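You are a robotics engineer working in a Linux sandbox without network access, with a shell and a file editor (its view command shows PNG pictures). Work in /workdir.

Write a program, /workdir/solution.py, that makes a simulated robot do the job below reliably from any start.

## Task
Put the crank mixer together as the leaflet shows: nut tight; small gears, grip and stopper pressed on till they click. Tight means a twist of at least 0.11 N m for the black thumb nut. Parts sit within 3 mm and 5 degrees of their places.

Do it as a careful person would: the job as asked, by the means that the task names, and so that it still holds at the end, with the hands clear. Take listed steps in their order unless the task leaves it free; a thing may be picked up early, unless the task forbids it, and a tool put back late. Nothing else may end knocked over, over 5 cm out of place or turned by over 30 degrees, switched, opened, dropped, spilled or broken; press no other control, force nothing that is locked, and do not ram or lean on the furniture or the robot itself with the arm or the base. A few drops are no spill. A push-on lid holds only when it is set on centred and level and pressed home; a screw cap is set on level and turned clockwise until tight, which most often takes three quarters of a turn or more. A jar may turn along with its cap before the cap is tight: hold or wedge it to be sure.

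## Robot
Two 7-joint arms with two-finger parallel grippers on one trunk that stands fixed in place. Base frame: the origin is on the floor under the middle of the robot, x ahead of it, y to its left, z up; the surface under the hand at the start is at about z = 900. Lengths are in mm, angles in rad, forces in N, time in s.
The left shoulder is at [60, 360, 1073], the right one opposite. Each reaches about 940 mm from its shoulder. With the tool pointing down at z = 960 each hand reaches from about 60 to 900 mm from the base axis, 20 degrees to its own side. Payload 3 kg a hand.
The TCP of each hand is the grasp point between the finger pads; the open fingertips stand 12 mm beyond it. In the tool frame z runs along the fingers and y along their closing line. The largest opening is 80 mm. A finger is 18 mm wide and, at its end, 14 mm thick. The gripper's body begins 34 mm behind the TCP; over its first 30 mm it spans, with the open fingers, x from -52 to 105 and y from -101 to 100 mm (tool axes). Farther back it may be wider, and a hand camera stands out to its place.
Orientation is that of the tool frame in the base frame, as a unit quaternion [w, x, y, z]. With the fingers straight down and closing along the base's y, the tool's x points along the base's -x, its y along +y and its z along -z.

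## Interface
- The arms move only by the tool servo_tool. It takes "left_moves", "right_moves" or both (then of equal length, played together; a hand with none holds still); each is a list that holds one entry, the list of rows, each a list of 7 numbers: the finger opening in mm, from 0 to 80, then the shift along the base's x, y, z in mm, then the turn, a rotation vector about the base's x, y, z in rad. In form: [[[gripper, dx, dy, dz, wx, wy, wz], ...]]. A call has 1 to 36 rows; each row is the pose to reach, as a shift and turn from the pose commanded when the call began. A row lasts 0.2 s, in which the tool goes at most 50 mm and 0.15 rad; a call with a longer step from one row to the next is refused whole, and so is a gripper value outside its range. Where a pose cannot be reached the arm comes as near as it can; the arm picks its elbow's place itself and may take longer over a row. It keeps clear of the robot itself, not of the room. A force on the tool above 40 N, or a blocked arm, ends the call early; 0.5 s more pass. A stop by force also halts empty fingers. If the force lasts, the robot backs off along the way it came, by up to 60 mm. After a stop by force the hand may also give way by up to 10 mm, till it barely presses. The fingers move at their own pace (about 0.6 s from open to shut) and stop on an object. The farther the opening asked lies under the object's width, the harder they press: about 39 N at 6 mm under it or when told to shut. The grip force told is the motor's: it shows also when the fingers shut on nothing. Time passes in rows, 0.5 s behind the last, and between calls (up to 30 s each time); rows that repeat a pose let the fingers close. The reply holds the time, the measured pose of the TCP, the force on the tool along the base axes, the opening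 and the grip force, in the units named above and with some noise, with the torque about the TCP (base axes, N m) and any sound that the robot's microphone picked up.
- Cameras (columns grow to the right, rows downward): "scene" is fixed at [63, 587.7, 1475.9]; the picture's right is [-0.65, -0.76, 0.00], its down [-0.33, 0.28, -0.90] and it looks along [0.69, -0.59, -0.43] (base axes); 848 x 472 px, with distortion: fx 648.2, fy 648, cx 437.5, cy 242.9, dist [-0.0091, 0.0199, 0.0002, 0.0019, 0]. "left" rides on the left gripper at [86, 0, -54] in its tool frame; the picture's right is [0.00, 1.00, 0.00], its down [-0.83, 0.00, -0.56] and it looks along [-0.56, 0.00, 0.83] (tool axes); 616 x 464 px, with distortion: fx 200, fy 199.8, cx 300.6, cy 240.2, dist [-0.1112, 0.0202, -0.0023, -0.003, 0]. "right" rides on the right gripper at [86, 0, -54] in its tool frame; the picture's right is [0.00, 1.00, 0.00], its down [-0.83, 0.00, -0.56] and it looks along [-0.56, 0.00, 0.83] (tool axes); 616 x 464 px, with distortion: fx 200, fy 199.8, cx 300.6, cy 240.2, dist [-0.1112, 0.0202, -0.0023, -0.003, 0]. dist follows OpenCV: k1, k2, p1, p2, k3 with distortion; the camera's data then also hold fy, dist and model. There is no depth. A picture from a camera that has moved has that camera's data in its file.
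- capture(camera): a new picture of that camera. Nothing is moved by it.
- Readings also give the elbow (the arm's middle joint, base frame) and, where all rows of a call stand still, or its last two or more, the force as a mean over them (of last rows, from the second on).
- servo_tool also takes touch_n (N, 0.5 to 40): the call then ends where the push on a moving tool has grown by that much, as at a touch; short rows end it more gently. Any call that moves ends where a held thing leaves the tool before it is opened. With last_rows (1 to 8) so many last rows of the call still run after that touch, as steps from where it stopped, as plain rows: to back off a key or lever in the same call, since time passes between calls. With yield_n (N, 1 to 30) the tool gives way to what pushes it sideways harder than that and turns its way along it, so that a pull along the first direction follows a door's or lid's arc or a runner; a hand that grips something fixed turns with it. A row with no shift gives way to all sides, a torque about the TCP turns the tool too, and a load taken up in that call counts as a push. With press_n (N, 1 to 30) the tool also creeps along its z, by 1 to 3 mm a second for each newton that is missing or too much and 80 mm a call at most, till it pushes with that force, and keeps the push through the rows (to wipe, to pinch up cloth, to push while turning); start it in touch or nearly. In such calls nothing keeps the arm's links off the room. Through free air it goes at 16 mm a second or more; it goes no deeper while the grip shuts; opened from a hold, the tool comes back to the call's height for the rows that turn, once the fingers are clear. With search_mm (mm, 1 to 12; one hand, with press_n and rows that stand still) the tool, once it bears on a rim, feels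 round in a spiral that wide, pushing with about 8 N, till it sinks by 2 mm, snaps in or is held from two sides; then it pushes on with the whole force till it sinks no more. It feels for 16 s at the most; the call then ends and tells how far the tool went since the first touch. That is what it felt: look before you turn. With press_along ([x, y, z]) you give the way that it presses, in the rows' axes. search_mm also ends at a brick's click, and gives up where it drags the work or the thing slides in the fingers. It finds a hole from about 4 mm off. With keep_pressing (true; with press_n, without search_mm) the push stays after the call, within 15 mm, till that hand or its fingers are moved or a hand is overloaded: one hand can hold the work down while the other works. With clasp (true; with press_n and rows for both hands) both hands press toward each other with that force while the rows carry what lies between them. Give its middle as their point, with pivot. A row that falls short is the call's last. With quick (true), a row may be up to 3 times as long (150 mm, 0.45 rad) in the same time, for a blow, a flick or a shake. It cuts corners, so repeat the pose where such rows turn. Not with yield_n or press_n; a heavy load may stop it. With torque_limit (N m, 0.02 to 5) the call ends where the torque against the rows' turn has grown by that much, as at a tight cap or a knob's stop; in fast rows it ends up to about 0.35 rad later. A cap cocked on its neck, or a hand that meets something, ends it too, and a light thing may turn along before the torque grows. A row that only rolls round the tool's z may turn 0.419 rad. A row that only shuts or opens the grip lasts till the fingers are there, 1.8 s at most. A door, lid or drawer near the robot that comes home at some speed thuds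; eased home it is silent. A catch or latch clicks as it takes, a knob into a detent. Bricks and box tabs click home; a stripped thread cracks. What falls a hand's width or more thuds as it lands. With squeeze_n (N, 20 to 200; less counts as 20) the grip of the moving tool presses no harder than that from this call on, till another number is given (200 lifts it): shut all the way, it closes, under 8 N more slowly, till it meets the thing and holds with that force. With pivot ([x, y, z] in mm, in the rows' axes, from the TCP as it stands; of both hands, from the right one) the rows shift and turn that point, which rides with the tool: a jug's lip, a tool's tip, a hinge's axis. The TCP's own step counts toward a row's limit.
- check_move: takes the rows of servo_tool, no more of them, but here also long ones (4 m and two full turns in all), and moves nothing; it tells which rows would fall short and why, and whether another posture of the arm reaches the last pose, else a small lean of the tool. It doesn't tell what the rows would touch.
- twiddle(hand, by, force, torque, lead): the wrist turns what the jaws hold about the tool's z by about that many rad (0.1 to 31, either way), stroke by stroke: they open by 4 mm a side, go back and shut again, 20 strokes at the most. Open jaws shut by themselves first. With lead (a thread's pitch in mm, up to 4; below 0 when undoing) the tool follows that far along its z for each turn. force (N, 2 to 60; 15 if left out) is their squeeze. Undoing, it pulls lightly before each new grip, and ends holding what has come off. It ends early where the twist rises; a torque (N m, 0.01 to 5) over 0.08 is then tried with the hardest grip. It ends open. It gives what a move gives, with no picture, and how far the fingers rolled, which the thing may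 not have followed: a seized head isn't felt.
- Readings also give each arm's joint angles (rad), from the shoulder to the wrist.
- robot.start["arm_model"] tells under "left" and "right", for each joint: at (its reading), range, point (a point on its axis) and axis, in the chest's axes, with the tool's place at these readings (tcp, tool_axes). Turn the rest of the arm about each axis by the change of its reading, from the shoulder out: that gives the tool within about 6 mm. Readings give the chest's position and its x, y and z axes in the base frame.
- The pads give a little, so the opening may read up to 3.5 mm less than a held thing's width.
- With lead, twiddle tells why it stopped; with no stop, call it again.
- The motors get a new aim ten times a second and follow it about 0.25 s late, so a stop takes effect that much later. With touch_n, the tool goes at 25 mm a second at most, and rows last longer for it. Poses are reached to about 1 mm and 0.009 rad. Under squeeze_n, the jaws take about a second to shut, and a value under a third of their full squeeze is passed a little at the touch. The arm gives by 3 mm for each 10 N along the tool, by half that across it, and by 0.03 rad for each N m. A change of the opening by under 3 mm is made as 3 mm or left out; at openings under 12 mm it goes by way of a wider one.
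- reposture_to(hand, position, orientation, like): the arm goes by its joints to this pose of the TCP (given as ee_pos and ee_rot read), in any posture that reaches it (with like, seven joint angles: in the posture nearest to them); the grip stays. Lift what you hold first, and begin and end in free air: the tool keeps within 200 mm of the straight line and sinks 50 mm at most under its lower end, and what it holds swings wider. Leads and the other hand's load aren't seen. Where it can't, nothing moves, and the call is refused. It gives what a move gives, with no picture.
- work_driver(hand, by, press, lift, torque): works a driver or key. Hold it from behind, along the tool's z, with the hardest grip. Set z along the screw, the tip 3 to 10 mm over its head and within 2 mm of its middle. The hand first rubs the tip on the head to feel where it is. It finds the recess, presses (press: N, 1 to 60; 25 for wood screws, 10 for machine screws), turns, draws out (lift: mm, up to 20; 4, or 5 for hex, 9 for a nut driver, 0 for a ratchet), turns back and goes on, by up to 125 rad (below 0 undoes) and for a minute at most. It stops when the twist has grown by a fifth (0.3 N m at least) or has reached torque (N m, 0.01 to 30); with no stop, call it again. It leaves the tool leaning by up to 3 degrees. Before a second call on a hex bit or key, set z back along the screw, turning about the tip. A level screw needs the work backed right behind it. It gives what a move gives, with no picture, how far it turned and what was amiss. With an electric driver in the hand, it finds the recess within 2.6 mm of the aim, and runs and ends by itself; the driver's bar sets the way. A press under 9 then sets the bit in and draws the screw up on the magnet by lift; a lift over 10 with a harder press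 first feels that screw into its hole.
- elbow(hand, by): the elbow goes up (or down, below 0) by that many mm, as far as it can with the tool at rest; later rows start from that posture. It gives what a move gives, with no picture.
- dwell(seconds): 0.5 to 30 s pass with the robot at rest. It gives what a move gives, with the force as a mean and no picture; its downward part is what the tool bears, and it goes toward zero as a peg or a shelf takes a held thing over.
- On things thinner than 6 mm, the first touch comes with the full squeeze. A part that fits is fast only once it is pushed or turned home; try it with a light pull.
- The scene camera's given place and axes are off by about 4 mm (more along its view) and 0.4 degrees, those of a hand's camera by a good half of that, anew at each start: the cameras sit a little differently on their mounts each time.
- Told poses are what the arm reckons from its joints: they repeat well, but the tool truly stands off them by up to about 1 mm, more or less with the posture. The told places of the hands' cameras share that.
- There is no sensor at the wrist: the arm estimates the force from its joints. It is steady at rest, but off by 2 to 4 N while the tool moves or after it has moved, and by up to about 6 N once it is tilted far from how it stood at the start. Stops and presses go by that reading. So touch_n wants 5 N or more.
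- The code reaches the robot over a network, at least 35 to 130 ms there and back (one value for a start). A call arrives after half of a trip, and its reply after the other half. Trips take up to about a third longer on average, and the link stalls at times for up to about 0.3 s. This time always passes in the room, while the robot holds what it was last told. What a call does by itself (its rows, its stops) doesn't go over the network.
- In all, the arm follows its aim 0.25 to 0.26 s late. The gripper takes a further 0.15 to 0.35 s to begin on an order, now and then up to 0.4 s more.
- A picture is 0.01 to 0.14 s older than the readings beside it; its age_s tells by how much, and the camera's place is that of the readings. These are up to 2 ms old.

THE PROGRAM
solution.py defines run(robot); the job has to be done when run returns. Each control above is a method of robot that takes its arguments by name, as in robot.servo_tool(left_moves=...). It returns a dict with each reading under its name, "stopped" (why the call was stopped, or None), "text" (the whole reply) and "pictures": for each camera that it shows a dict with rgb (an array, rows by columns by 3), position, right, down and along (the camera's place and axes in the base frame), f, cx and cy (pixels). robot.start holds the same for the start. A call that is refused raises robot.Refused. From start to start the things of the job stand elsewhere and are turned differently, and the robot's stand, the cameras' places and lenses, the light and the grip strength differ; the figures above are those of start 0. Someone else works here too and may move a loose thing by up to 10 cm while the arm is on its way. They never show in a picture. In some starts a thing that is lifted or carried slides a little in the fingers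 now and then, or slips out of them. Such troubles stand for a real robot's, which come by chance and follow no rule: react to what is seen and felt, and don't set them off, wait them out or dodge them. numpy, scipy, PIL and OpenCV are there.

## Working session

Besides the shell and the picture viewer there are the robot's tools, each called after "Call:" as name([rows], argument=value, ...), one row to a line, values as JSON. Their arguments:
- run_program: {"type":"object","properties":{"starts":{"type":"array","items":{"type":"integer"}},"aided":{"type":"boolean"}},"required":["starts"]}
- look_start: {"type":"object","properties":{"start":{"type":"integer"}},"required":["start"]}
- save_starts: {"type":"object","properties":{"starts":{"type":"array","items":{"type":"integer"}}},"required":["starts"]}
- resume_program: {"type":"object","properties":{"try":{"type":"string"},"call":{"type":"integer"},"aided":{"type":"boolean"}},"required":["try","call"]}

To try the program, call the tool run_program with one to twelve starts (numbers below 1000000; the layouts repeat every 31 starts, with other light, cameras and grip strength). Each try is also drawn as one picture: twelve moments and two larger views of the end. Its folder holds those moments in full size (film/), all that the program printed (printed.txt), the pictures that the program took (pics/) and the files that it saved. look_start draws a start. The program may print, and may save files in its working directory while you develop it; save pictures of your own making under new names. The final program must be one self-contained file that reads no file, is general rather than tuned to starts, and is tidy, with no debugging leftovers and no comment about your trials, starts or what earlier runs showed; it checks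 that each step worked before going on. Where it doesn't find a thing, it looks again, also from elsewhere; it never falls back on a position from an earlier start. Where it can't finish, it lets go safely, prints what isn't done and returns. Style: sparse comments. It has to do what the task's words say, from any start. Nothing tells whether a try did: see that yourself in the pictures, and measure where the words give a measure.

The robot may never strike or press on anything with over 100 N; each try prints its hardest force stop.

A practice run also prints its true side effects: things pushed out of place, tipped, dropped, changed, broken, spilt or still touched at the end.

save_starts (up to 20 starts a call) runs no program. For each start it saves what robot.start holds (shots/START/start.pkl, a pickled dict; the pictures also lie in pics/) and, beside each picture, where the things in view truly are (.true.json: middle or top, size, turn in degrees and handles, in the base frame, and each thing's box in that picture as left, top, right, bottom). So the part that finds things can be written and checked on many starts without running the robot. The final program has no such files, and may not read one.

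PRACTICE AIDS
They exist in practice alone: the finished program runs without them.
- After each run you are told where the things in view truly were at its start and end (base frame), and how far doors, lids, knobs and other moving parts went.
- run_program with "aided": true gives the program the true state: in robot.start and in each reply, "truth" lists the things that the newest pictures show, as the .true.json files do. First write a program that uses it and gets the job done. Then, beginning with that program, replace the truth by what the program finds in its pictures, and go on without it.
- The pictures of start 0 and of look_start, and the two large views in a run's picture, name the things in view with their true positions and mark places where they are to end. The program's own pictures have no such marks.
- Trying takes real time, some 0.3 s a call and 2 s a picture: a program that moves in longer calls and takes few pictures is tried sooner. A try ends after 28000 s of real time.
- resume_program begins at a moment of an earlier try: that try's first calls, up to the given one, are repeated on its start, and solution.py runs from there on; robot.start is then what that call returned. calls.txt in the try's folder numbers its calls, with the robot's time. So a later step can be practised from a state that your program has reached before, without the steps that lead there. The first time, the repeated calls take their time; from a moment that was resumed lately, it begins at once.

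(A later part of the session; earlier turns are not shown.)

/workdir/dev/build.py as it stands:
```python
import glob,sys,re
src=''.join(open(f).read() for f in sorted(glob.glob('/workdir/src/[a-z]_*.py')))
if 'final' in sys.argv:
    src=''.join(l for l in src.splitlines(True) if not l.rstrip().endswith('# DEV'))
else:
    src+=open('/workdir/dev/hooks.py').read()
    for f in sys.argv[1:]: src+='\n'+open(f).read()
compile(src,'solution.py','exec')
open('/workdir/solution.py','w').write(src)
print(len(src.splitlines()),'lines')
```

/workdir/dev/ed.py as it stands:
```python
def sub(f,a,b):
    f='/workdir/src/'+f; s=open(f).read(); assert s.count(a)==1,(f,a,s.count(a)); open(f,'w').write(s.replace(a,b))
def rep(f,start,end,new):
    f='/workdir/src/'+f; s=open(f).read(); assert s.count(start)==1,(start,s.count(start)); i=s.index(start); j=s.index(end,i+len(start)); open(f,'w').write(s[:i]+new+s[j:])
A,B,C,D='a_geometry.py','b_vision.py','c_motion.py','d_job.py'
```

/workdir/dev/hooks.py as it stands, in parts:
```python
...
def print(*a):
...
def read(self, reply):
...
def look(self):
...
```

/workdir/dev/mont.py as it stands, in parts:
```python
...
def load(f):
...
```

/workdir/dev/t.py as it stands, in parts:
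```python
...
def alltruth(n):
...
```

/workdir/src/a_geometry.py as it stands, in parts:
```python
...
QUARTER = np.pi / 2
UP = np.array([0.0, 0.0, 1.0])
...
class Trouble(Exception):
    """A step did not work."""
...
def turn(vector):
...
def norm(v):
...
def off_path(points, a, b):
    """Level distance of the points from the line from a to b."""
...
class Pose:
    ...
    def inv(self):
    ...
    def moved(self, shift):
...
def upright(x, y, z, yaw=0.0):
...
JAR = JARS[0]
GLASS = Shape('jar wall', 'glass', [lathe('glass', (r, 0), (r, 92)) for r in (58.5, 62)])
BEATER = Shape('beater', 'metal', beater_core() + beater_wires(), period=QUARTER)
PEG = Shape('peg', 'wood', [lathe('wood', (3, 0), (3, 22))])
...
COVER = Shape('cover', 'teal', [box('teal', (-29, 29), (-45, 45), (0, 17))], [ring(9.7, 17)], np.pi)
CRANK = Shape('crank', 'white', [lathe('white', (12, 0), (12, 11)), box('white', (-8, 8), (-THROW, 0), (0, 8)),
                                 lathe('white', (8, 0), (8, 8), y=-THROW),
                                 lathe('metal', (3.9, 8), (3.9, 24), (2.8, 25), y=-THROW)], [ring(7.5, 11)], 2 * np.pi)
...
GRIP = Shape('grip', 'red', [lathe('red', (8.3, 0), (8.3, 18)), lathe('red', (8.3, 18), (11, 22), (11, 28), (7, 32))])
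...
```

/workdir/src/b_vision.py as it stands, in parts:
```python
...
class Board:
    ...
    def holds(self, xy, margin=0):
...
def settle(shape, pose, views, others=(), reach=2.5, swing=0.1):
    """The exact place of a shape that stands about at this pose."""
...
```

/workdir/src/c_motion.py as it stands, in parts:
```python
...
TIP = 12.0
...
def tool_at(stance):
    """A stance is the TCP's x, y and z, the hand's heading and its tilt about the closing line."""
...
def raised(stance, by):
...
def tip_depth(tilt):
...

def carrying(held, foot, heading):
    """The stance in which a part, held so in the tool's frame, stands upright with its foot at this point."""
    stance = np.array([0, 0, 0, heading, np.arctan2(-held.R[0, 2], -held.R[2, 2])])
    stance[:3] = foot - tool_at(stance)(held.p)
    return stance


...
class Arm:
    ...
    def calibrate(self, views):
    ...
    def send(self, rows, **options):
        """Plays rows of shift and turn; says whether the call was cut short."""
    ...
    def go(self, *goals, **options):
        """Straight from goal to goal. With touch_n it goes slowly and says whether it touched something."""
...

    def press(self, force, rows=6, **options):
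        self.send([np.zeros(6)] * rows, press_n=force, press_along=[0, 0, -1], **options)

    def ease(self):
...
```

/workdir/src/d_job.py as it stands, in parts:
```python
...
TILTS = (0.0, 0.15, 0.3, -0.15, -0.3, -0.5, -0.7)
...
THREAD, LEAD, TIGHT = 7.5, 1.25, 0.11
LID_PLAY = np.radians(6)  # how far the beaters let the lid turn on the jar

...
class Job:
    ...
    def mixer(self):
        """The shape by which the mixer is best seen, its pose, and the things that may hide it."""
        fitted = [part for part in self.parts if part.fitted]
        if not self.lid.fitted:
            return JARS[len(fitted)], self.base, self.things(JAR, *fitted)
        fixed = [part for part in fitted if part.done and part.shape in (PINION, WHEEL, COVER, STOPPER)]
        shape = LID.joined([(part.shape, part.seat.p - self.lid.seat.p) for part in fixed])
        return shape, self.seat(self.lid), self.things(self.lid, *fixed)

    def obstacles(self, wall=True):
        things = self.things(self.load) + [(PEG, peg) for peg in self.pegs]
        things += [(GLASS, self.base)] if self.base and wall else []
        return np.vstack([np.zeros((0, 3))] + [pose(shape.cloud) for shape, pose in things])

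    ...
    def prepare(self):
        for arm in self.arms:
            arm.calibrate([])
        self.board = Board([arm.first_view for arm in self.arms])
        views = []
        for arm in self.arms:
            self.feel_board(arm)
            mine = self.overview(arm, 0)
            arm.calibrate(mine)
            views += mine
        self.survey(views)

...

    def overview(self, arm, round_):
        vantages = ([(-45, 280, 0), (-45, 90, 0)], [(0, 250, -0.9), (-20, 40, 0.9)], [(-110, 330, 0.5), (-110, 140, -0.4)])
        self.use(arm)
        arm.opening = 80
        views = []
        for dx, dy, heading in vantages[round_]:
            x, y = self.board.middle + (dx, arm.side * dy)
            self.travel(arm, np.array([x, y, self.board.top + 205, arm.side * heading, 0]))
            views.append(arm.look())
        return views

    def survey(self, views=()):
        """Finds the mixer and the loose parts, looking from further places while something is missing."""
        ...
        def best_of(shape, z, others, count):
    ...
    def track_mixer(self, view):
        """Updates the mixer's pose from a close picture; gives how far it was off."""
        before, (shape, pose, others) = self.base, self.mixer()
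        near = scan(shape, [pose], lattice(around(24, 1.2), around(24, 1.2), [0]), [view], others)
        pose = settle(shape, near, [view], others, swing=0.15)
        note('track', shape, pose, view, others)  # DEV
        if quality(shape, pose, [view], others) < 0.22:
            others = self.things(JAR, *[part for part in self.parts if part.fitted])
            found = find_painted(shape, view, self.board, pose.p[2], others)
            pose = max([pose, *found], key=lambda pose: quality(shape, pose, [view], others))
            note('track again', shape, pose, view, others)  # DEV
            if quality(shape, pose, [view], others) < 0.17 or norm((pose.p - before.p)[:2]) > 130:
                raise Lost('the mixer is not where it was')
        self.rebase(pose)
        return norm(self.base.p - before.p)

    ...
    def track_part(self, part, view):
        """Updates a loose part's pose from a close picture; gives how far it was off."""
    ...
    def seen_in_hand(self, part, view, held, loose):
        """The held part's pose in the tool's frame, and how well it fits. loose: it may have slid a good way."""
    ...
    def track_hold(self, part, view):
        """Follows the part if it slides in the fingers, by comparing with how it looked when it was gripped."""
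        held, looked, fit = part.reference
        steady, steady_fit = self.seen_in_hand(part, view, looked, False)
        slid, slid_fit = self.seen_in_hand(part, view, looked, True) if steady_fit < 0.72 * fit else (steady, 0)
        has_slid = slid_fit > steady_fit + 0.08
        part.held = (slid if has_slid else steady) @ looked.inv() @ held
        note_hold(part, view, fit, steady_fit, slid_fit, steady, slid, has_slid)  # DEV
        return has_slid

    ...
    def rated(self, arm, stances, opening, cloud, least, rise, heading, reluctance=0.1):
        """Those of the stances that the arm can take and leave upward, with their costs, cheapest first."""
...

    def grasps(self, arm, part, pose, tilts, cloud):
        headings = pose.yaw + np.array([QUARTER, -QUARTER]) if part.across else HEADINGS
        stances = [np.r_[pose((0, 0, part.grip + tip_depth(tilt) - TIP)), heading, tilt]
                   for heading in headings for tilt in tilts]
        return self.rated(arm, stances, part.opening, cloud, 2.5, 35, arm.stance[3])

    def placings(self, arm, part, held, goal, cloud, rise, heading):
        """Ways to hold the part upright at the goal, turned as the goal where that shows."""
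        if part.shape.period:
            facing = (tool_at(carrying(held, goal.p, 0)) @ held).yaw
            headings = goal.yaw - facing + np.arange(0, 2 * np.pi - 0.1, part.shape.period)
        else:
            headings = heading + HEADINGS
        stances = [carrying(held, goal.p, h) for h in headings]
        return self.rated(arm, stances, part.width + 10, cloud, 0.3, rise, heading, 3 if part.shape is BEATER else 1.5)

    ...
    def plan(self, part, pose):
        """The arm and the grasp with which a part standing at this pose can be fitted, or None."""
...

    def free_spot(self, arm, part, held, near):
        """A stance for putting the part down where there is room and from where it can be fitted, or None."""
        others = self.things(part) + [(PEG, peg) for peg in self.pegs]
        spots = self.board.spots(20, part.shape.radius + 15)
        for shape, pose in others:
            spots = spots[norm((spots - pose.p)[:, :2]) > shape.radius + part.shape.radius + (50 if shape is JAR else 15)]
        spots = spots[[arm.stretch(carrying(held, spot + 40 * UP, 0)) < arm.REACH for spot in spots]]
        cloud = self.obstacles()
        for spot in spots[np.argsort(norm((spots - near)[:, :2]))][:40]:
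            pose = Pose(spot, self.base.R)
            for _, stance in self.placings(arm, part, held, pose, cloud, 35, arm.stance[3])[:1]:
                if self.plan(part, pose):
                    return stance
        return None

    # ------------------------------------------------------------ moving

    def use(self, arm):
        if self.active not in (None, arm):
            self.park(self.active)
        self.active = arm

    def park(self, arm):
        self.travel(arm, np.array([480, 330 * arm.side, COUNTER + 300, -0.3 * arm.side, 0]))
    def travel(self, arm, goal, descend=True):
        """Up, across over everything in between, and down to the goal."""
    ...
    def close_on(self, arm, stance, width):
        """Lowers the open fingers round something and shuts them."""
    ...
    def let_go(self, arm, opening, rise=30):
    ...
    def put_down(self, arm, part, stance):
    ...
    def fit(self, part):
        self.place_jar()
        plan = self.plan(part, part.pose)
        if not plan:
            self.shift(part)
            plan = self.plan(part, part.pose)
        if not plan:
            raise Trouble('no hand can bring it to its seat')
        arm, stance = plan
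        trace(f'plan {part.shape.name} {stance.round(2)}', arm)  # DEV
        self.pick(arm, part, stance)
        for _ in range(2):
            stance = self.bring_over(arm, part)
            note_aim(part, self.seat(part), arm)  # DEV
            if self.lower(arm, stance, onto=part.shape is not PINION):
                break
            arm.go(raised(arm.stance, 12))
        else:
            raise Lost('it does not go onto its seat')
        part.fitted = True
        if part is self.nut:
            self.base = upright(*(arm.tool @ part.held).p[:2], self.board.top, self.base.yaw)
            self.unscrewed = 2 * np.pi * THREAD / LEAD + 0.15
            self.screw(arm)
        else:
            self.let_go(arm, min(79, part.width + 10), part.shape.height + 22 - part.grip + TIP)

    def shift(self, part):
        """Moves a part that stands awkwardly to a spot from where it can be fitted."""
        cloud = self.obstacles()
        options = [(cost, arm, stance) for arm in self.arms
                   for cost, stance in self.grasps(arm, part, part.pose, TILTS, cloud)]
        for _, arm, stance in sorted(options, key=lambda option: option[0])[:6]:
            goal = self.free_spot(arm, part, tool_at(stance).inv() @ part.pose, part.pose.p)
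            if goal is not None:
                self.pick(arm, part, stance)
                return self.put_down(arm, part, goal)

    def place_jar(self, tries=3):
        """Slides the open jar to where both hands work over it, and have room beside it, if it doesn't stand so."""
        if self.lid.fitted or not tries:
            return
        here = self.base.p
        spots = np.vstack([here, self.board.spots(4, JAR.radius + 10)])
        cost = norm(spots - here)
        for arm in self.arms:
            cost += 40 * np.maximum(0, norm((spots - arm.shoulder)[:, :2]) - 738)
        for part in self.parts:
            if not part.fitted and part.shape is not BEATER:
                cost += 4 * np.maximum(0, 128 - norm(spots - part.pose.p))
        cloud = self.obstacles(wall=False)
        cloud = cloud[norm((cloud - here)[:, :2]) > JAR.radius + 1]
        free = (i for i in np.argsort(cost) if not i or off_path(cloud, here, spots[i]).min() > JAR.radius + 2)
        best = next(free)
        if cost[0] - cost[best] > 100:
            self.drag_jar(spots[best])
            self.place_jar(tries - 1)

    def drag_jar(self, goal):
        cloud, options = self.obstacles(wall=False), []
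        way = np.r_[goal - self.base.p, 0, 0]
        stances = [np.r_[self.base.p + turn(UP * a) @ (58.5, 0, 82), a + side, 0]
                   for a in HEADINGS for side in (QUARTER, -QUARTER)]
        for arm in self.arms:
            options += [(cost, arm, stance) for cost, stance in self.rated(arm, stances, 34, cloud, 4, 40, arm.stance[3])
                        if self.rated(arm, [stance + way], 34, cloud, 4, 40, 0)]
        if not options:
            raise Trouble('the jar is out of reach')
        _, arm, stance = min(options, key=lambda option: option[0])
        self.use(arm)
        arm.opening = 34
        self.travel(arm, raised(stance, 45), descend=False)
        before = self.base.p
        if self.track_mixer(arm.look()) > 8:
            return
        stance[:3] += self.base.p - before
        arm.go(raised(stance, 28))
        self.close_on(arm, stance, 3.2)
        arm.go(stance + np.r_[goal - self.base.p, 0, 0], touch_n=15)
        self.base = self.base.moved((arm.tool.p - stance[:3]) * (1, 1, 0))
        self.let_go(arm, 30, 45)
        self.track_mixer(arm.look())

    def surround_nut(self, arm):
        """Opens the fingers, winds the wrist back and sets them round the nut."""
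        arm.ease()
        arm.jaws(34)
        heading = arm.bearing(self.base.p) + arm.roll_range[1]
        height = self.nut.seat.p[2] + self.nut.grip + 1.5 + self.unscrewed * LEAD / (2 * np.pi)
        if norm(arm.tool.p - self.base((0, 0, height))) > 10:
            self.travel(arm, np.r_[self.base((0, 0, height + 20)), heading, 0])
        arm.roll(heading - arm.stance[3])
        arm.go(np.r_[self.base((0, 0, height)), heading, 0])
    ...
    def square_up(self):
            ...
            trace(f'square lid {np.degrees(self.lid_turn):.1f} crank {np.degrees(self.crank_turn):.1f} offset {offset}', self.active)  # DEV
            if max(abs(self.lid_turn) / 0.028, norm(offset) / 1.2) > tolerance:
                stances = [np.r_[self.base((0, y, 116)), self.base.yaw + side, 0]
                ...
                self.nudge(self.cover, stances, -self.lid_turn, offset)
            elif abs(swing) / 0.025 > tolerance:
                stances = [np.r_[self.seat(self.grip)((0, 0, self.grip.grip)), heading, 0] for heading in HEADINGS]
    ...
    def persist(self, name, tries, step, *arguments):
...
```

View /workdir/pics/m.png

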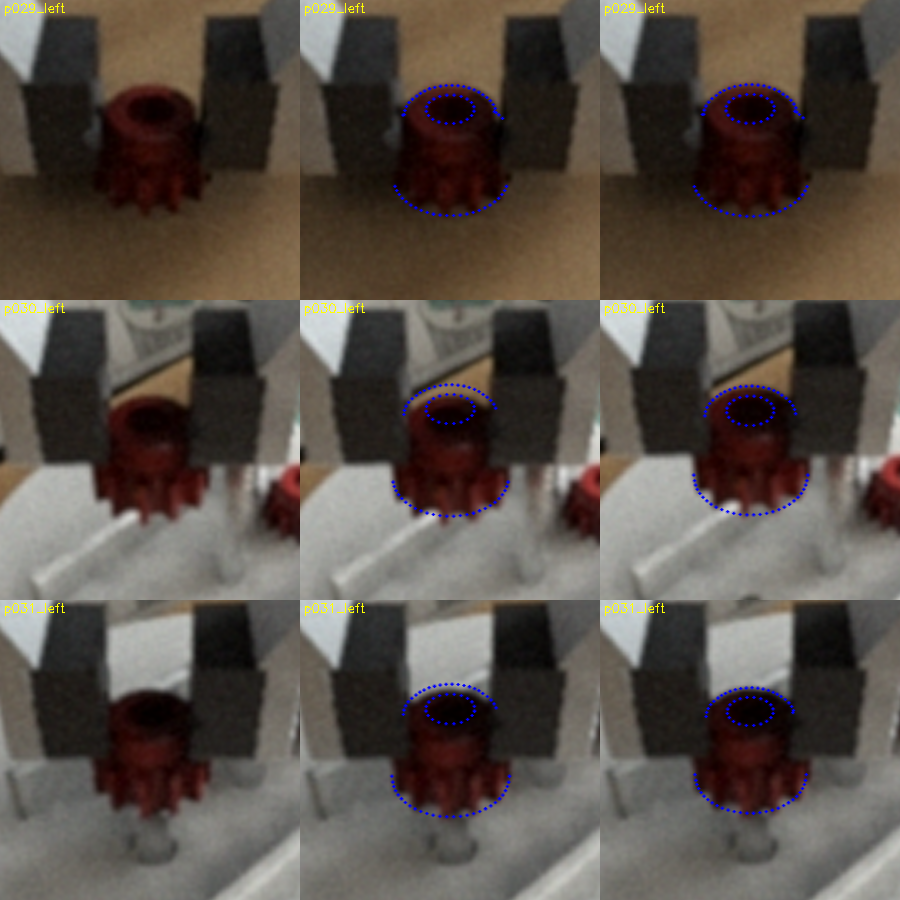

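```bash
cd /workdir && cat > /tmp/e3.py <<'EOF'
exec(open('/workdir/dev/ed.py').read())
rep(D,"        views = []\n        for arm in self.arms:\n            self.feel_board(arm)","    def overview(",'''        self.level_arms()
        views = []
        for arm in self.arms[::-1]:
            mine = self.overview(arm, 0)
            arm.calibrate(mine)
            views += mine
        self.survey(views)

    def level_arms(self):
        """Both hands touch the board till they agree on its height; from then on they reckon it alike."""
        felt = [np.inf, np.inf]
        for _ in range(6):
            higher = int(np.argmax(felt))
            felt[higher] = self.feel_board(self.arms[higher])
            if max(felt) < min(felt) + 3:
                self.board.top = felt[0]
                self.arms[1].bias, self.arms[1].trust = felt[0] - felt[1], 0
                return
        raise Trouble('the board is not felt where it is seen')

    def feel_board(self, arm):
        """The height of a bare spot near a front corner."""
        board = self.board
        spots = board.spots(10, 30)
        corner = np.array([board.low[0], board.middle[1] + arm.side * (board.high[1] - board.middle[1])])
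        room = np.array([norm(board.clutter - spot[:2]).min(initial=50) for spot in spots])
        spot = spots[np.argmin(norm(spots[:, :2] - corner) - 10 * room)]
        board.clutter = np.vstack([board.clutter, spot[:2]])
        stance = np.r_[spot + TIP * UP, 0, 0]
        self.use(arm)
        arm.opening = 0
        arm.go(raised(stance, 130), raised(stance, 62))
        felt = arm.tool.p[2] - TIP if arm.go(raised(stance, -15), touch_n=6) else np.inf
        trace(f'felt {felt:.1f}', arm)  # DEV
        arm.go(raised(stance, 130))
        return felt

''')
sub(D,'''    def obstacles(self, wall=True):
        things = self.things(self.load) + [(PEG, peg) for peg in self.pegs]
        things += [(GLASS, self.base)] if self.base and wall else []
''','''    def obstacles(self, *without):
        things = self.things(self.load, *without) + [(PEG, peg) for peg in self.pegs]
        things += [(GLASS, self.base)] if self.base and JAR not in without else []
''')
sub(D,"        pose = settle(shape, near, [view], others, swing=0.15)\n","        pose = settle(shape, near, [view], others, swing=0.7 if self.lid.fitted else 0.15)\n")
sub(D,'''        steady, steady_fit = self.seen_in_hand(part, view, looked, False)
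''','''        steady, steady_fit = self.seen_in_hand(part, view, looked, False)
        steady_fit -= 0.08 * max(0, norm(steady.p - looked.p) - 1)
''')
sub(D,'''        stances = [np.r_[pose((0, 0, part.grip + tip_depth(tilt) - TIP)), heading, tilt]
                   for heading in headings for tilt in tilts]
''','''        stances = [np.r_[pose((0, aside, part.grip + tip_depth(tilt) - TIP)), heading, tilt]
                   for heading in headings for tilt in tilts]
''')
sub(D,"    def grasps(self, arm, part, pose, tilts, cloud):","    def grasps(self, arm, part, pose, tilts, cloud, aside=0):")
sub(D,'''        options = [(cost, arm, stance) for arm in self.arms
                   for cost, stance in self.grasps(arm, part, part.pose, TILTS, cloud)]
''','''        asides = {COVER: (0, -17, 17, -34, 34), CRANK: (0,)}.get(part.shape, (0,))
        options = [(cost + abs(aside) / 20, arm, stance) for arm in self.arms for aside in asides
                   for cost, stance in self.grasps(arm, part, part.pose, TILTS, cloud, aside)]
''')
sub(D,"        cloud = self.obstacles(wall=False)\n        cloud = cloud[norm((cloud - here)[:, :2]) > JAR.radius + 1]\n","        cloud = self.obstacles(JAR, *[part for part in self.parts if part.fitted])\n")
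sub(D,"        cloud, options = self.obstacles(wall=False), []\n","        cloud, options = self.obstacles(JAR, *[part for part in self.parts if part.fitted]), []\n")
sub(D,"max(abs(self.lid_turn) / 0.028, norm(offset) / 1.2)","max(abs(self.lid_turn) / 0.033, norm(offset) / 1.6)")
sub(D,"abs(swing) / 0.025","abs(swing) / 0.03")
EOF
python3 /tmp/e3.py && cat > dev/feas.py <<'EOF'
exec(open('/workdir/dev/t.py').read())
def trace(*a): pass
class FB(Board):
    def __init__(s,c): s.top=964.; s.middle=np.array(c,float); s.low=s.middle-(153,388); s.high=s.middle+(153,388)
class FR: pass
def job_at(jx,jy):
    r=FR(); r.start=pickle.load(open('shots/0/start.pkl','rb'))
    j=Job(r); j.board=FB((jx+25,jy)); j.base=upright(jx,jy,964)
    offs=[(40,125),(125,125),(70,275),(-70,250),(-70,315),(-70,160),(95,-160),(-45,-136),(-45,-270),(95,-270),(25,-335)]
    for p,o in zip(j.parts,offs): p.pose=upright(jx+o[0],jy+o[1],964)
    j.pegs=[p.pose for p in j.parts[:2]]
    for a in j.arms: a.aim=tool_at(np.array([480,330*a.side,1200,-0.3*a.side,0])); a.wrist_roll=0
    j.active=j.arms[0]
    return j
def fake_drag(j):
    def drag(goal): j.base=Pose(goal,j.base.R)
    j.drag_jar=drag
EOF
cat > /tmp/t7.py <<'EOF'
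exec(open('/workdir/dev/feas.py').read())
rng=np.random.default_rng(int(sys.argv[1]))
class Done(Exception): pass
import collections
stat=collections.Counter()
for it in range(int(sys.argv[2])):
    jx,jy=rng.choice([660,710]),rng.choice([-60,-10,40,90])
    j=job_at(jx,jy); fake_drag(j); j.place_jar()
    k=rng.integers(2,11); part=j.parts[k]
    for p in j.parts[:k]: p.fitted=p.done=True
    for _ in range(200):
        a=rng.uniform(0,2*np.pi); d=rng.uniform(40,100)
        pose=upright(*(part.pose.p+(d*np.cos(a),d*np.sin(a),0)),rng.uniform(-.15,.15))
        mine=pose(part.shape.cloud)[:,:2]; cl=j.obstacles(part)[:,:2]
        from scipy.spatial import cKDTree
        gap=cKDTree(cl).query(mine)[0].min()
        if gap>12 and j.board.holds(mine,-2).all() and norm((pose.p-j.base.p)[:2])>70: break
    part.pose=pose
    j.place_jar()
    t=time.time()
    res='plan' if j.plan(part,pose) else None
    if not res:
        def pick(*a): raise Done
        j.pick=pick
        try: j.shift(part); res='NONE'
        except Done: res='shift'
    stat[res]+=1
    if res!='plan': print(res,part.shape.name,'jar',j.base.p[:2],'part',pose.p[:2].round(),'dist',norm(pose.p-j.base.p).round(),'gap',round(gap),f'{time.time()-t:.0f}s',flush=True)
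print(stat)
EOF
(timeout 560 python3 /tmp/t7.py 1 200 > /tmp/f1.txt &  timeout 560 python3 /tmp/t7.py 2 200 > /tmp/f2.txt; wait); cat /tmp/f1.txt /tmp/f2.txt
```

```text
NONE crank jar [660. -60.] part [ 548. -139.] dist 137.0 gap 61 0s
NONE small gear jar [699.  -9.] part [688. 254.] dist 264.0 gap 51 14s
shift small gear jar [660. -60.] part [652. 191.] dist 251.0 gap 70 1s
NONE cover jar [683.  33.] part [ 856. -161.] dist 260.0 gap 21 0s
NONE crank jar [683.  33.] part [718. -64.] dist 103.0 gap 27 0s
shift small gear jar [683. -35.] part [595. 276.] dist 323.0 gap 30 1s
NONE cover jar [683.  33.] part [823. -56.] dist 166.0 gap 52 0s
NONE crank jar [660. -10.] part [553. -78.] dist 127.0 gap 51 0s
NONE small gear jar [699.  -9.] part [691. 270.] dist 279.0 gap 43 14s
NONE crank jar [683.  33.] part [701. -65.] dist 99.0 gap 23 0s
NONE small gear jar [699.  -9.] part [723. 221.] dist 232.0 gap 81 15s
NONE crank jar [660. -60.] part [ 574. -106.] dist 98.0 gap 22 0s
shift small gear jar [683. -35.] part [697. 116.] dist 152.0 gap 31 2s
shift small gear jar [699.  -9.] part [615. 198.] dist 223.0 gap 26 0s
NONE cover jar [699.  -9.] part [ 853. -191.] dist 238.0 gap 39 0s
NONE small gear jar [683. -35.] part [714. 223.] dist 260.0 gap 62 14s
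Counter({'plan': 184, 'NONE': 12, 'shift': 4})
NONE cover jar [683. -35.] part [ 833. -131.] dist 178.0 gap 66 0s
NONE crank jar [653.  79.] part [556.  -7.] dist 129.0 gap 54 0s
shift small gear jar [660. -60.] part [624. 215.] dist 277.0 gap 34 1s
NONE crank jar [655.  75.] part [696. -19.] dist 103.0 gap 27 0s
NONE cover jar [683.  33.] part [794. -38.] dist 132.0 gap 25 0s
shift small gear jar [699.  -9.] part [682. 206.] dist 215.0 gap 42 3s
shift cover jar [660. -60.] part [ 758. -148.] dist 132.0 gap 18 0s
NONE crank jar [683. -35.] part [ 634. -112.] dist 92.0 gap 16 0s
NONE small gear jar [683. -35.] part [704. 251.] dist 287.0 gap 45 15s
shift cover jar [660.  40.] part [ 681. -145.] dist 187.0 gap 26 0s
shift small gear jar [683. -35.] part [691. 120.] dist 156.0 gap 27 1s
NONE small gear jar [699.  -9.] part [675. 277.] dist 287.0 gap 26 14s
NONE crank jar [660.  40.] part [580. -10.] dist 94.0 gap 18 0s
NONE cover jar [683.  33.] part [819. -79.] dist 176.0 gap 64 0s
shift cover jar [660. -10.] part [ 768. -104.] dist 143.0 gap 32 0s
NONE cover jar [683.  33.] part [788. -33.] dist 124.0 gap 17 0s
NONE crank jar [660. -60.] part [ 637. -149.] dist 92.0 gap 16 0s
NONE crank jar [660.  40.] part [575. -39.] dist 116.0 gap 40 0s
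NONE crank jar [660.  40.] part [707. -63.] dist 113.0 gap 37 0s
NONE cover jar [699.  -9.] part [ 852. -142.] dist 203.0 gap 83 0s
NONE crank jar [660. -60.] part [ 580. -150.] dist 120.0 gap 44 0s
NONE crank jar [660.  40.] part [684. -54.] dist 97.0 gap 21 0s
NONE cover jar [660. -10.] part [ 670. -163.] dist 153.0 gap 14 0s
NONE cover jar [683.  33.] part [841. -44.] dist 175.0 gap 69 0s
shift small gear jar [699.  -9.] part [598. 304.] dist 329.0 gap 23 2s
NONE cover jar [655.  75.] part [765.  13.] dist 127.0 gap 25 0s
NONE small gear jar [683. -35.] part [676. 271.] dist 306.0 gap 21 14s
NONE crank jar [660. -60.] part [ 556. -136.] dist 129.0 gap 53 0s
Counter({'plan': 172, 'NONE': 21, 'shift': 7})
```

```bash
cd /workdir && cat > /tmp/t8.py <<'EOF'
exec(open('/workdir/dev/feas.py').read())
import collections
c=collections.defaultdict(list)
for n in range(31):
    T=alltruth(n); j=[t for t in T if t['name']=='mixer jar'][0]; c[tuple(j['centre'][:2])].append(n)
for (jx,jy),ns in sorted(c.items()):
    j=job_at(jx,jy); fake_drag(j); out=[]
    for part in j.parts:
        j.place_jar()
        p=j.plan(part,part.pose)
        out.append(f'{part.shape.name[:7]}:'+(f'{p[0].name[0]}{p[1][3]:.1f}/{p[1][4]:.1f}' if p else 'NONE'))
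        if p: j.active=p[0]
        part.fitted=part.done=True
    print((jx,jy),ns,j.base.p[:2],*out)
print(job_at(660,0).arms[1].shoulder)
EOF
python3 /tmp/t8.py
```

```text
(660.0, -60.0) [7, 11, 16] [660. -60.] beater:l-1.6/0.1 beater:l-1.6/0.3 lid:l0.0/0.0 small g:r0.8/0.0 small g:l-0.8/0.0 large g:l-1.0/0.0 cover:r1.6/0.0 crank:r1.6/0.0 nut:r0.3/0.0 grip:r0.8/0.0 stopper:r3.1/-0.1
(660.0, -10.0) [5, 10] [660. -10.] beater:l-1.6/0.0 beater:l-1.6/0.0 lid:l0.0/0.0 small g:l-0.8/0.0 small g:l-0.8/0.0 large g:l-1.0/0.0 cover:r1.6/0.0 crank:r1.6/0.0 nut:r0.3/0.0 grip:r0.8/0.0 stopper:r3.1/-0.1
(660.0, 40.0) [1, 2, 4, 6, 9, 15, 18, 19, 21, 22, 23, 25, 27, 28, 29, 30] [660.  40.] beater:l-1.6/0.0 beater:l-1.6/0.0 lid:l0.0/0.0 small g:l-0.8/0.0 small g:l-0.8/0.0 large g:l-1.0/0.0 cover:r1.6/0.0 crank:r1.6/0.0 nut:r0.3/0.0 grip:r0.8/0.0 stopper:r3.1/-0.1
(660.0, 90.0) [3, 13, 17] [653.  79.] beater:l-1.6/0.0 beater:l-1.6/0.0 lid:l0.0/0.0 small g:l-0.8/0.0 small g:l-0.8/0.0 large g:l-1.0/0.0 cover:r1.6/0.0 crank:r1.6/0.0 nut:r0.3/0.0 grip:r0.8/0.0 stopper:r3.1/-0.1
(710.0, -60.0) [14] [683. -35.] beater:l-1.6/0.1 beater:l-2.6/-0.5 lid:l0.0/0.0 small g:NONE small g:l-0.8/0.0 large g:l-1.0/0.0 cover:r1.6/0.0 crank:r1.6/0.0 nut:r0.3/0.0 grip:r0.8/0.0 stopper:r3.1/-0.1
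(710.0, -10.0) [0, 12] [699.  -9.] beater:l-1.6/0.1 beater:l-2.6/-0.5 lid:l0.0/0.0 small g:NONE small g:l-0.8/0.0 large g:l-1.0/0.0 cover:r1.6/0.0 crank:r1.6/0.0 nut:r0.3/0.0 grip:r0.8/0.0 stopper:r3.1/-0.1
(710.0, 40.0) [8, 20, 24, 26] [683.  33.] beater:l-1.6/0.0 beater:l0.5/0.3 lid:l0.0/0.0 small g:l-0.8/0.0 small g:l-0.8/0.0 large g:l-1.0/0.0 cover:NONE crank:r1.6/0.0 nut:r0.3/0.0 grip:r0.8/0.0 stopper:r3.1/-0.1
[  60.03 -360.01 1072.9 ]
```

```bash
cd /workdir && grep -B4 -A4 "slipped out" runs/01[4-7]_start*/log.txt | cut -c1-260 | head -90
```

```text
runs/016_start2/log.txt- t140 left plan small gear [589.93 290.15 982.2   -0.79   0.  ]
runs/016_start2/log.txt-   #27 part small gear L0.79 q0.50 err [-0.4  0.1  0.2]
runs/016_start2/log.txt-   #28 part small gear L0.80 q0.49 err [-0.7  0.2  0.2]
runs/016_start2/log.txt-   t162.4 ! heard: thud stopped in row 7 (left hand): the held thing left the tool; the commanded pose is now the measured one
runs/016_start2/log.txt:small gear: it slipped out of the fingers
runs/016_start2/log.txt-stock top 964.2 bias -0.6 missing [] cpu 9: jar err [-0.2  0.2  0.2] yaw -0.7; beater err [-0.5  0.2  0.2] yaw -0.7; beater err [0.2 0.2 0.2] yaw -0.7; lid err [-0.2  0.2  0.2] yaw 0.3; small gear err [-0.  -0.1  0.2]; small gear err [-
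runs/016_start2/log.txt- t176 left plan small gear [589.96 290.89 982.2   -0.79   0.  ]
runs/016_start2/log.txt-   #34 part small gear L0.78 q0.51 err [-0.3 -0.2  0.2]
runs/016_start2/log.txt-   #35 part small gear L0.80 q0.49 err [-0.1 -0.2  0.2]
--
runs/016_start6/log.txt-   #16 check jar L0.64 q0.41 err [0.3 0.3 0.4] yaw -0.3
runs/016_start6/log.txt-   #16 part lid L0.96 q0.61 err [-0.7  0.8  0.4] yaw -0.3
runs/016_start6/log.txt-   #17 part lid L0.97 q0.63 err [-0.8  0.4  0.4] yaw 0.0
runs/016_start6/log.txt-   t114.5 ! stopped in row 10 (left hand): the held thing left the tool; the commanded pose is now the measured one
runs/016_start6/log.txt:lid: it slipped out of the fingers
runs/016_start6/log.txt-stock top 964.4 bias -0.1 missing [] cpu 12: jar err [-0.6 -0.1  0.4] yaw -0.2; beater err [-0.7 -0.1  0.4] yaw -0.2; beater err [-0.5 -0.1  0.4] yaw 0.8; lid err [ 2.4 -4.9  3.4] yaw 2.4 tilt 11; small gear err [-0.5 -0.5  0.4]; small 
runs/016_start6/log.txt- t132 left plan lid [ 707.43  218.14 1004.4     0.      0.  ]
runs/016_start6/log.txt-   #23 check jar L0.84 q0.38 err [-0.6  0.6  0.4] yaw -0.2
runs/016_start6/log.txt-   #23 part lid L0.71 q0.37 err [ 0.7 -4.6  3.4] yaw -2.0 tilt 11
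--
runs/017_start11/log.txt-   #54 check jar L0.34 q0.46 err [-2.4 -0.1  0.9] yaw -4.6
runs/017_start11/log.txt-   #54 part grip L0.90 q0.53 err [-0.6  0.2  0.9]
runs/017_start11/log.txt-   #55 part grip L0.96 q0.60 err [-0.5  0.3  0.9]
runs/017_start11/log.txt-   t381.9 ! heard: thud stopped in row 7 (right hand): the held thing left the tool; the commanded pose is now the measured one
runs/017_start11/log.txt:grip: it slipped out of the fingers
runs/017_start11/log.txt-stock top 964.9 bias 0.8 missing [] cpu 20: jar err [-0.6 -1.1  0.9] yaw -5.1; beater err [-2.1 -1.   0.9] yaw -0.1; beater err [ 0.8 -1.2  0.9] yaw -4.1
runs/017_start11/log.txt- t402 right plan grip [ 753.27 -329.45  993.9     0.79    0.  ]
runs/017_start11/log.txt-   #61 check jar L0.73 q0.51 err [-0.2 -0.3  0.9] yaw -5.1
runs/017_start11/log.txt-   #61 part grip L0.82 q0.56 err [-0.8  1.4  0.9]
--
runs/017_start11/log.txt-   #66 check jar L0.74 q0.47 err [-0.6  2.   0.9] yaw -5.1
runs/017_start11/log.txt-   #66 part stopper L0.86 q0.48 err [0.  0.4 0.9]
runs/017_start11/log.txt-   #67 part stopper L0.88 q0.52 err [0.4 0.3 0.9]
runs/017_start11/log.txt-   t464.6 ! stopped in row 7 (right hand): the held thing left the tool; the commanded pose is now the measured one
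runs/017_start11/log.txt:stopper: it slipped out of the fingers
runs/017_start11/log.txt-stock top 964.9 bias 0.8 missing [] cpu 22: jar err [-0.6 -1.3  0.9] yaw -5.3; beater err [-2.  -1.2  0.9] yaw -0.3; beater err [ 0.9 -1.5  0.9] yaw -5.3; grip err [ 2.2 -0.3 -0.1]
runs/017_start11/log.txt- t484 right plan stopper [ 682.57 -395.38  987.9     2.88    0.  ]
runs/017_start11/log.txt-   #73 check jar L0.72 q0.47 err [-0.3  0.6  0.9] yaw -5.3
runs/017_start11/log.txt-   #73 part stopper L0.87 q0.49 err [ 0.  -0.1  0.9]
```

```bash
cd /workdir && cat > /tmp/e4.py <<'EOF'
exec(open('/workdir/dev/ed.py').read())
rep(D,"    def grasps(self, arm, part, pose, tilts, cloud, aside=0):","    def placings(",'''    def best_of(self, stances, opening, cloud, least, way=np.zeros(3)):
        """The arm and the stance in which to take hold of something and move it that way."""
        options = [(cost + 2 * (arm is not self.active), arm, stance) for arm in self.arms
                   for cost, stance in self.rated(arm, stances, opening, cloud, least, 12, arm.stance[3])]
        for _, arm, stance in sorted(options, key=lambda option: option[0]):
            if self.rated(arm, [stance + np.r_[way, 0, 0]], opening, cloud, least, 12, 0):
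                return arm, stance
        raise Trouble('no hand can get at it')

    def grasps(self, arm, part, pose, tilts, cloud):
        headings = pose.yaw + np.array([QUARTER, -QUARTER]) if part.across else HEADINGS
        stances = [fingertips(pose((0, 0, part.grip - TIP)), heading, tilt) for heading in headings for tilt in tilts]
        return self.rated(arm, stances, part.opening, cloud, 2.5, 35 if part.shape is BEATER else 10, arm.stance[3])

''')
sub(C,"def carrying(held",'''def fingertips(point, heading, tilt=0.0):
    """The stance over a point in which the fingers reach down to it."""
    return np.r_[point + tip_depth(tilt) * UP, heading, tilt]


def carrying(held''')
rep(D,"    def free_spot(self, arm, part, held, near):","    # ------------------------------------------------------------ moving",'''    def open_spots(self, part):
        """Places with room for the part and from where it can be fitted, the nearest first."""
        spots = self.board.spots(20, part.shape.radius + 15)
        for shape, pose in self.things(part) + [(PEG, peg) for peg in self.pegs]:
            spots = spots[norm((spots - pose.p)[:, :2]) > shape.radius + part.shape.radius + (50 if shape is JAR else 15)]
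        seat = self.seat(part).p
        handy = np.array([any(norm((np.array([spot, seat]) - arm.shoulder)[:, :2]).max() < SPAN + 8 for arm in self.arms)
                          for spot in spots])
        for spot in spots[np.argsort(norm(spots - part.pose.p) + 300 * ~handy)][:30]:
            pose = upright(*spot, part.pose.yaw)
            if self.plan(part, pose):
                yield pose

    def free_stance(self, arm, part, held):
        """A stance for putting the part down on an open spot, or None."""
        cloud = self.obstacles(part)
        for pose in self.open_spots(part):
            for _, stance in self.placings(arm, part, held, pose, cloud, 12, arm.stance[3]):
                return stance
        return None

''')
sub(D,"LID_PLAY = ","SPAN = 738  # how far from its shoulder a hand works over the mixer\nLID_PLAY = ")
rep(D,"    def shift(self, part):","    def surround_nut(",'''    def shift(self, part):
        """Moves a part that stands awkwardly to a spot from where it can be fitted."""
        if part.across:
            return self.drag_part(part)
        cloud = self.obstacles()
        for arm in sorted(self.arms, key=lambda arm: norm(arm.shoulder - part.pose.p)):
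            for _, stance in self.grasps(arm, part, part.pose, TILTS, cloud)[:2]:
                goal = self.free_stance(arm, part, tool_at(stance).inv() @ part.pose)
                if goal is not None:
                    self.pick(arm, part, stance)
                    return self.put_down(arm, part, goal)
        self.place_jar(part)

    def drag_part(self, part):
        """Slides a flat part along under the fingertips."""
        start, cloud = part.pose, self.obstacles(part)
        room = min(part.shape.radius + 2, norm((cloud - start.p)[:, :2]).min() - 1)
        goal = next((pose for pose in self.open_spots(part) if off_path(cloud, start.p, pose.p).min() > room), None)
        if not goal:
            return self.place_jar(part)
        tops = [(x, y, 17) for x, y in ((0, 30), (0, -30), (-17, 0))] if part is self.cover else [(0, -22, 8)]
        stances = [fingertips(start(top), heading, tilt) for top in tops for heading in HEADINGS for tilt in (*TILTS, 0.45)]
        arm, stance = self.best_of(stances, 0, cloud, 3, goal.p - start.p)
        self.use(arm)
        arm.opening = 0
        self.travel(arm, raised(stance, 60))
        if self.track_part(part, arm.look()) > 8:
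            raise Trouble('it has been moved')
        stance[:3] += part.pose.p - start.p
        arm.go(raised(stance, 22))
        arm.go(raised(stance, -4), touch_n=6)
        arm.press(6, way=goal.p - part.pose.p)
        trace('dragged', arm, arm.tool.p[2] - stance[2])  # DEV
        arm.go(raised(arm.stance, 60))
        part.pose = goal
        self.track_part(part, arm.look())

    def place_jar(self, blocked=None):
        """Slides the mixer to where both hands work over it and have room beside it, if it doesn't stand so."""
        for _ in range(3):
            here = self.base.p
            spots = np.vstack([here, self.board.spots(4, JAR.radius + 10)])
            cost = norm(spots - here)
            for arm in self.arms:
                cost += 40 * np.maximum(0, norm((spots - arm.shoulder)[:, :2]) - SPAN)
                cost += 3 * np.maximum(0, norm((spots - arm.shoulder)[:, :2]) + 14 * (arm.side > 0) - SPAN)
            for part in self.parts:
                if not part.fitted and part.shape is not BEATER:
                    cost += (15 if part is blocked else 4) * np.maximum(0, 128 - norm(spots - part.pose.p))
            cloud = self.obstacles(JAR, *[part for part in self.parts if part.fitted])
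            free = (i for i in np.argsort(cost) if not i or off_path(cloud, here, spots[i]).min() > JAR.radius + 2)
            best = next(free)
            if cost[0] - cost[best] < 100:
                return
            self.drag_jar(spots[best], cloud)

    def drag_jar(self, goal, cloud):
        """By its rim or, once the lid is on, by the top of the lid's post."""
        if self.lid.fitted:
            top = self.nut if self.nut.fitted else self.lid
            width, stances = top.width, [fingertips(self.base((0, 0, 130)), h, tilt) for h in HEADINGS for tilt in TILTS[:3]]
            cloud = np.vstack([cloud, self.seat(self.grip)(GRIP.cloud)]) if self.grip.fitted else cloud
        else:
            width, stances = 3.2, [fingertips(self.base.p + turn(UP * a) @ (58.5, 0, 70), a + side)
                                   for a in HEADINGS for side in (QUARTER, -QUARTER)]
        arm, stance = self.best_of(stances, 34, cloud, 4, goal - self.base.p)
        self.use(arm)
        arm.opening = 34
        self.travel(arm, raised(stance, 45), descend=False)
        before = self.base.p
        if self.track_mixer(arm.look()) > 8:
            return
        stance[:3] += self.base.p - before
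        arm.go(raised(stance, 28))
        self.close_on(arm, stance, width)
        arm.go(stance + np.r_[goal - self.base.p, 0, 0], touch_n=15)
        self.base = self.base.moved((arm.tool.p - stance[:3]) * (1, 1, 0))
        self.let_go(arm, 34, 45)
        self.track_mixer(arm.look())

''')
sub(C,'''    def press(self, force, rows=6, **options):
        self.send([np.zeros(6)] * rows, press_n=force, press_along=[0, 0, -1], **options)
''','''    def press(self, force, way=np.zeros(3), **options):
        """Bears down with this force, and slides that way meanwhile."""
        n = int(min(norm(way) / 6, 29)) + 1
        rows = [np.r_[way * np.clip((i - 3) / n, 0, 1), 0, 0, 0] for i in range(n + 5)]
        self.send(rows, press_n=force, press_along=[0, 0, -1], **options)
''')
sub(D,'''        self.place_jar()
        plan = self.plan(part, part.pose)
        if not plan:
            self.shift(part)
            plan = self.plan(part, part.pose)
        if not plan:
            raise Trouble('no hand can bring it to its seat')
''','''        if not self.lid.fitted:
            self.place_jar()
        for remedy in (self.shift, self.place_jar, None):
            plan = self.plan(part, part.pose)
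            if plan or not remedy:
                break
            remedy(part)
        if not plan:
            raise Trouble('no hand can bring it to its seat')
''')
sub(D,"                    return self.put_down(arm, part, goal)\n        self.place_jar(part)\n","                    return self.put_down(arm, part, goal)\n")
sub(D,"        if not goal:\n            return self.place_jar(part)\n","        if not goal:\n            return\n")
sub(D,'''            stance = carrying(part.held, part.pose.p, arm.stance[3]) if part.shape is BEATER else \\
                self.free_spot(arm, part, part.held, part.pose.p)
            if stance is None:
                raise Trouble('there is no room to put it down')
            self.put_down(arm, part, stance)
''','''            stance = None if part.shape is BEATER else self.free_stance(arm, part, part.held)
            self.put_down(arm, part, carrying(part.held, part.pose.p, arm.stance[3]) if stance is None else stance)
''')
sub(D,'''        cloud = self.obstacles()
        options = [(cost + 2 * (arm is not self.active), arm, stance) for arm in self.arms
                   for cost, stance in self.rated(arm, stances, part.opening, cloud, 1.5, 35, arm.stance[3])]
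        if not options:
            raise Trouble(f'the {part.shape.name} is out of reach')
        _, arm, stance = min(options, key=lambda option: option[0])
''','''        arm, stance = self.best_of(stances, part.opening, self.obstacles(), 1.5)
''')
sub(D,"def best_of(self, stances","def best_stance(self, stances")
s=open('/workdir/src/'+D).read().replace('self.best_of(','self.best_stance('); open('/workdir/src/'+D,'w').write(s)
EOF
python3 /tmp/e4.py && sed -i 's/def drag(goal): j.base/def drag(goal,cloud): j.base/' dev/feas.py && python3 - <<'EOF'
s=open('/tmp/t7.py').read()
s=s.replace("    j.place_jar()\n    t=time","    if k<3: j.place_jar()\n    t=time")
s=s.replace("""        j.pick=pick
        try: j.shift(part); res='NONE'
        except Done: res='shift'
""","""        j.pick=j.use=pick
        try:
            j.shift(part); j.place_jar(part); res='jar' if j.plan(part,pose) else 'NONE'
        except Done: res='shift'
        except Trouble as e: res='NONE '+str(e)
""")
open('/tmp/t7.py','w').write(s.replace("jx,jy=rng.choice([660,710]),rng.choice([-60,-10,40,90])","jx,jy=[(660,-60),(660,-10),(660,40),(660,90),(710,-60),(710,-10),(710,40)][rng.integers(7)]"))
EOF
python3 /tmp/t8.py; (timeout 500 python3 /tmp/t7.py 1 250 > /tmp/f1.txt &  timeout 500 python3 /tmp/t7.py 2 250 > /tmp/f2.txt; wait); cat /tmp/f1.txt /tmp/f2.txt
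```

```text
(660.0, -60.0) [7, 11, 16] [660. -60.] beater:l-1.6/0.1 beater:l-1.6/0.3 lid:l0.0/0.0 small g:r0.8/0.0 small g:l-0.8/0.0 large g:l-1.0/0.0 cover:r1.6/0.0 crank:r1.6/0.0 nut:r0.3/0.0 grip:r0.8/0.0 stopper:r3.1/-0.1
(660.0, -10.0) [5, 10] [660. -10.] beater:l-1.6/0.0 beater:l-1.6/0.0 lid:l0.0/0.0 small g:l-0.8/0.0 small g:l-0.8/0.0 large g:l-1.0/0.0 cover:r1.6/0.0 crank:r1.6/0.0 nut:r0.3/0.0 grip:r0.8/0.0 stopper:r3.1/-0.1
(660.0, 40.0) [1, 2, 4, 6, 9, 15, 18, 19, 21, 22, 23, 25, 27, 28, 29, 30] [660.  40.] beater:l-1.6/0.0 beater:l-1.6/0.0 lid:l0.0/0.0 small g:l-0.8/0.0 small g:l-0.8/0.0 large g:l-1.0/0.0 cover:r1.6/0.0 crank:r1.6/0.0 nut:r0.3/0.0 grip:r0.8/0.0 stopper:r3.1/-0.1
(660.0, 90.0) [3, 13, 17] [649.  83.] beater:l-1.6/0.0 beater:l-1.6/0.0 lid:l0.0/0.0 small g:l-0.8/0.0 small g:l-0.8/0.0 large g:l-1.0/0.0 cover:r1.6/0.0 crank:r1.6/0.0 nut:r0.3/0.0 grip:r0.8/0.0 stopper:r3.1/-0.1
(710.0, -60.0) [14] [667. -35.] beater:l-1.6/0.0 beater:l-2.6/-0.5 lid:l0.0/0.0 small g:l-0.8/0.0 small g:l-0.8/0.0 large g:l-1.0/0.0 cover:r1.6/0.0 crank:r1.6/0.0 nut:r0.3/0.0 grip:r0.8/0.0 stopper:r3.1/-0.1
(710.0, -10.0) [0, 12] [687.  -1.] beater:l-1.6/0.0 beater:l-2.6/-0.5 lid:l0.0/0.0 small g:l-0.8/0.0 small g:l-0.8/0.0 large g:l-1.0/0.0 cover:r1.6/0.0 crank:r1.6/0.0 nut:r0.3/0.0 grip:r0.8/0.0 stopper:r3.1/-0.1
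(710.0, 40.0) [8, 20, 24, 26] [683.  33.] beater:l-1.6/0.0 beater:l0.5/0.3 lid:l0.0/0.0 small g:l-0.8/0.0 small g:l-0.8/0.0 large g:l-1.0/0.0 cover:r1.6/0.0 crank:r1.6/0.0 nut:r0.3/0.0 grip:r0.8/0.0 stopper:r3.1/-0.1
[  60.03 -360.01 1072.9 ]
shift cover jar [667. -35.] part [ 720. -226.] dist 198.0 gap 15 0s
shift crank jar [683.  33.] part [619. -53.] dist 107.0 gap 32 0s
shift crank jar [687.  -1.] part [609. -81.] dist 111.0 gap 36 0s
shift cover jar [660. -60.] part [ 768. -147.] dist 139.0 gap 26 0s
shift crank jar [660. -10.] part [ 582. -112.] dist 128.0 gap 52 0s
shift cover jar [683.  33.] part [840. -38.] dist 173.0 gap 64 0s
shift crank jar [667. -35.] part [ 606. -126.] dist 110.0 gap 34 0s
shift crank jar [660. -10.] part [574. -56.] dist 98.0 gap 22 0s
shift crank jar [660.  40.] part [613. -49.] dist 101.0 gap 25 0s
shift cover jar [649.  83.] part [791.  14.] dist 158.0 gap 47 0s
shift crank jar [649.  83.] part [655. -20.] dist 103.0 gap 27 0s
shift cover jar [649.  83.] part [679. -97.] dist 182.0 gap 20 1s
shift crank jar [660.  40.] part [580. -13.] dist 96.0 gap 20 0s
shift crank jar [687.  -1.] part [ 621. -100.] dist 119.0 gap 43 0s
shift small gear jar [660. -60.] part [630. 254.] dist 315.0 gap 21 0s
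Counter({'plan': 235, 'shift': 15})
shift crank jar [660.  40.] part [546. -60.] dist 151.0 gap 75 0s
shift cover jar [660. -10.] part [ 752. -104.] dist 131.0 gap 17 1s
shift crank jar [660. -10.] part [569. -78.] dist 113.0 gap 37 0s
shift small gear jar [660. -60.] part [645. 261.] dist 321.0 gap 36 0s
shift cover jar [649.  83.] part [671. -88.] dist 173.0 gap 17 1s
shift crank jar [649.  83.] part [679. -17.] dist 104.0 gap 28 0s
shift cover jar [683.  33.] part [734. -88.] dist 132.0 gap 16 1s
shift cover jar [649.  83.] part [763. -15.] dist 151.0 gap 37 1s
shift crank jar [687.  -1.] part [ 694. -102.] dist 101.0 gap 25 0s
shift cover jar [660.  40.] part [ 670. -113.] dist 153.0 gap 14 1s
shift cover jar [687.  -1.] part [ 851. -217.] dist 271.0 gap 17 0s
shift crank jar [660. -60.] part [ 614. -150.] dist 102.0 gap 26 0s
Counter({'plan': 238, 'shift': 12})
```

```bash
cd /workdir && cat > dev/x_drag.py <<'EOF'
def carry_out(self):
    self.prepare()
    for part in self.parts:
        if part is self.cover:
            cloud = self.obstacles(JAR, *[p for p in self.parts if p.fitted])
            print('TEST drag jar from', self.base.p, np.degrees(self.base.yaw))
            self.persist('t', 2, self.drag_jar, self.base.p + (-25, 15, 0), cloud)
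            print('TEST to', self.base.p, np.degrees(self.base.yaw))
        if part.across:
            spots = self.open_spots
            start = part.pose
            self.open_spots = lambda p: (q for q in spots(p) if norm(q.p - start.p) > 40)
            print('TEST drag from', part.pose.p)
            self.persist('t', 2, self.drag_part, part)
            print('TEST to', part.pose.p, np.degrees(part.pose.yaw), self.active.stance)
            del self.open_spots
        self.persist(part.shape.name, 8, self.assemble, part)
        if part in (self.nut, self.parts[-1]):
            self.persist('alignment', 3, self.square_up)
Job.carry_out = carry_out
EOF
python3 dev/build.py dev/x_drag.py
```

```text
1591 lines
```

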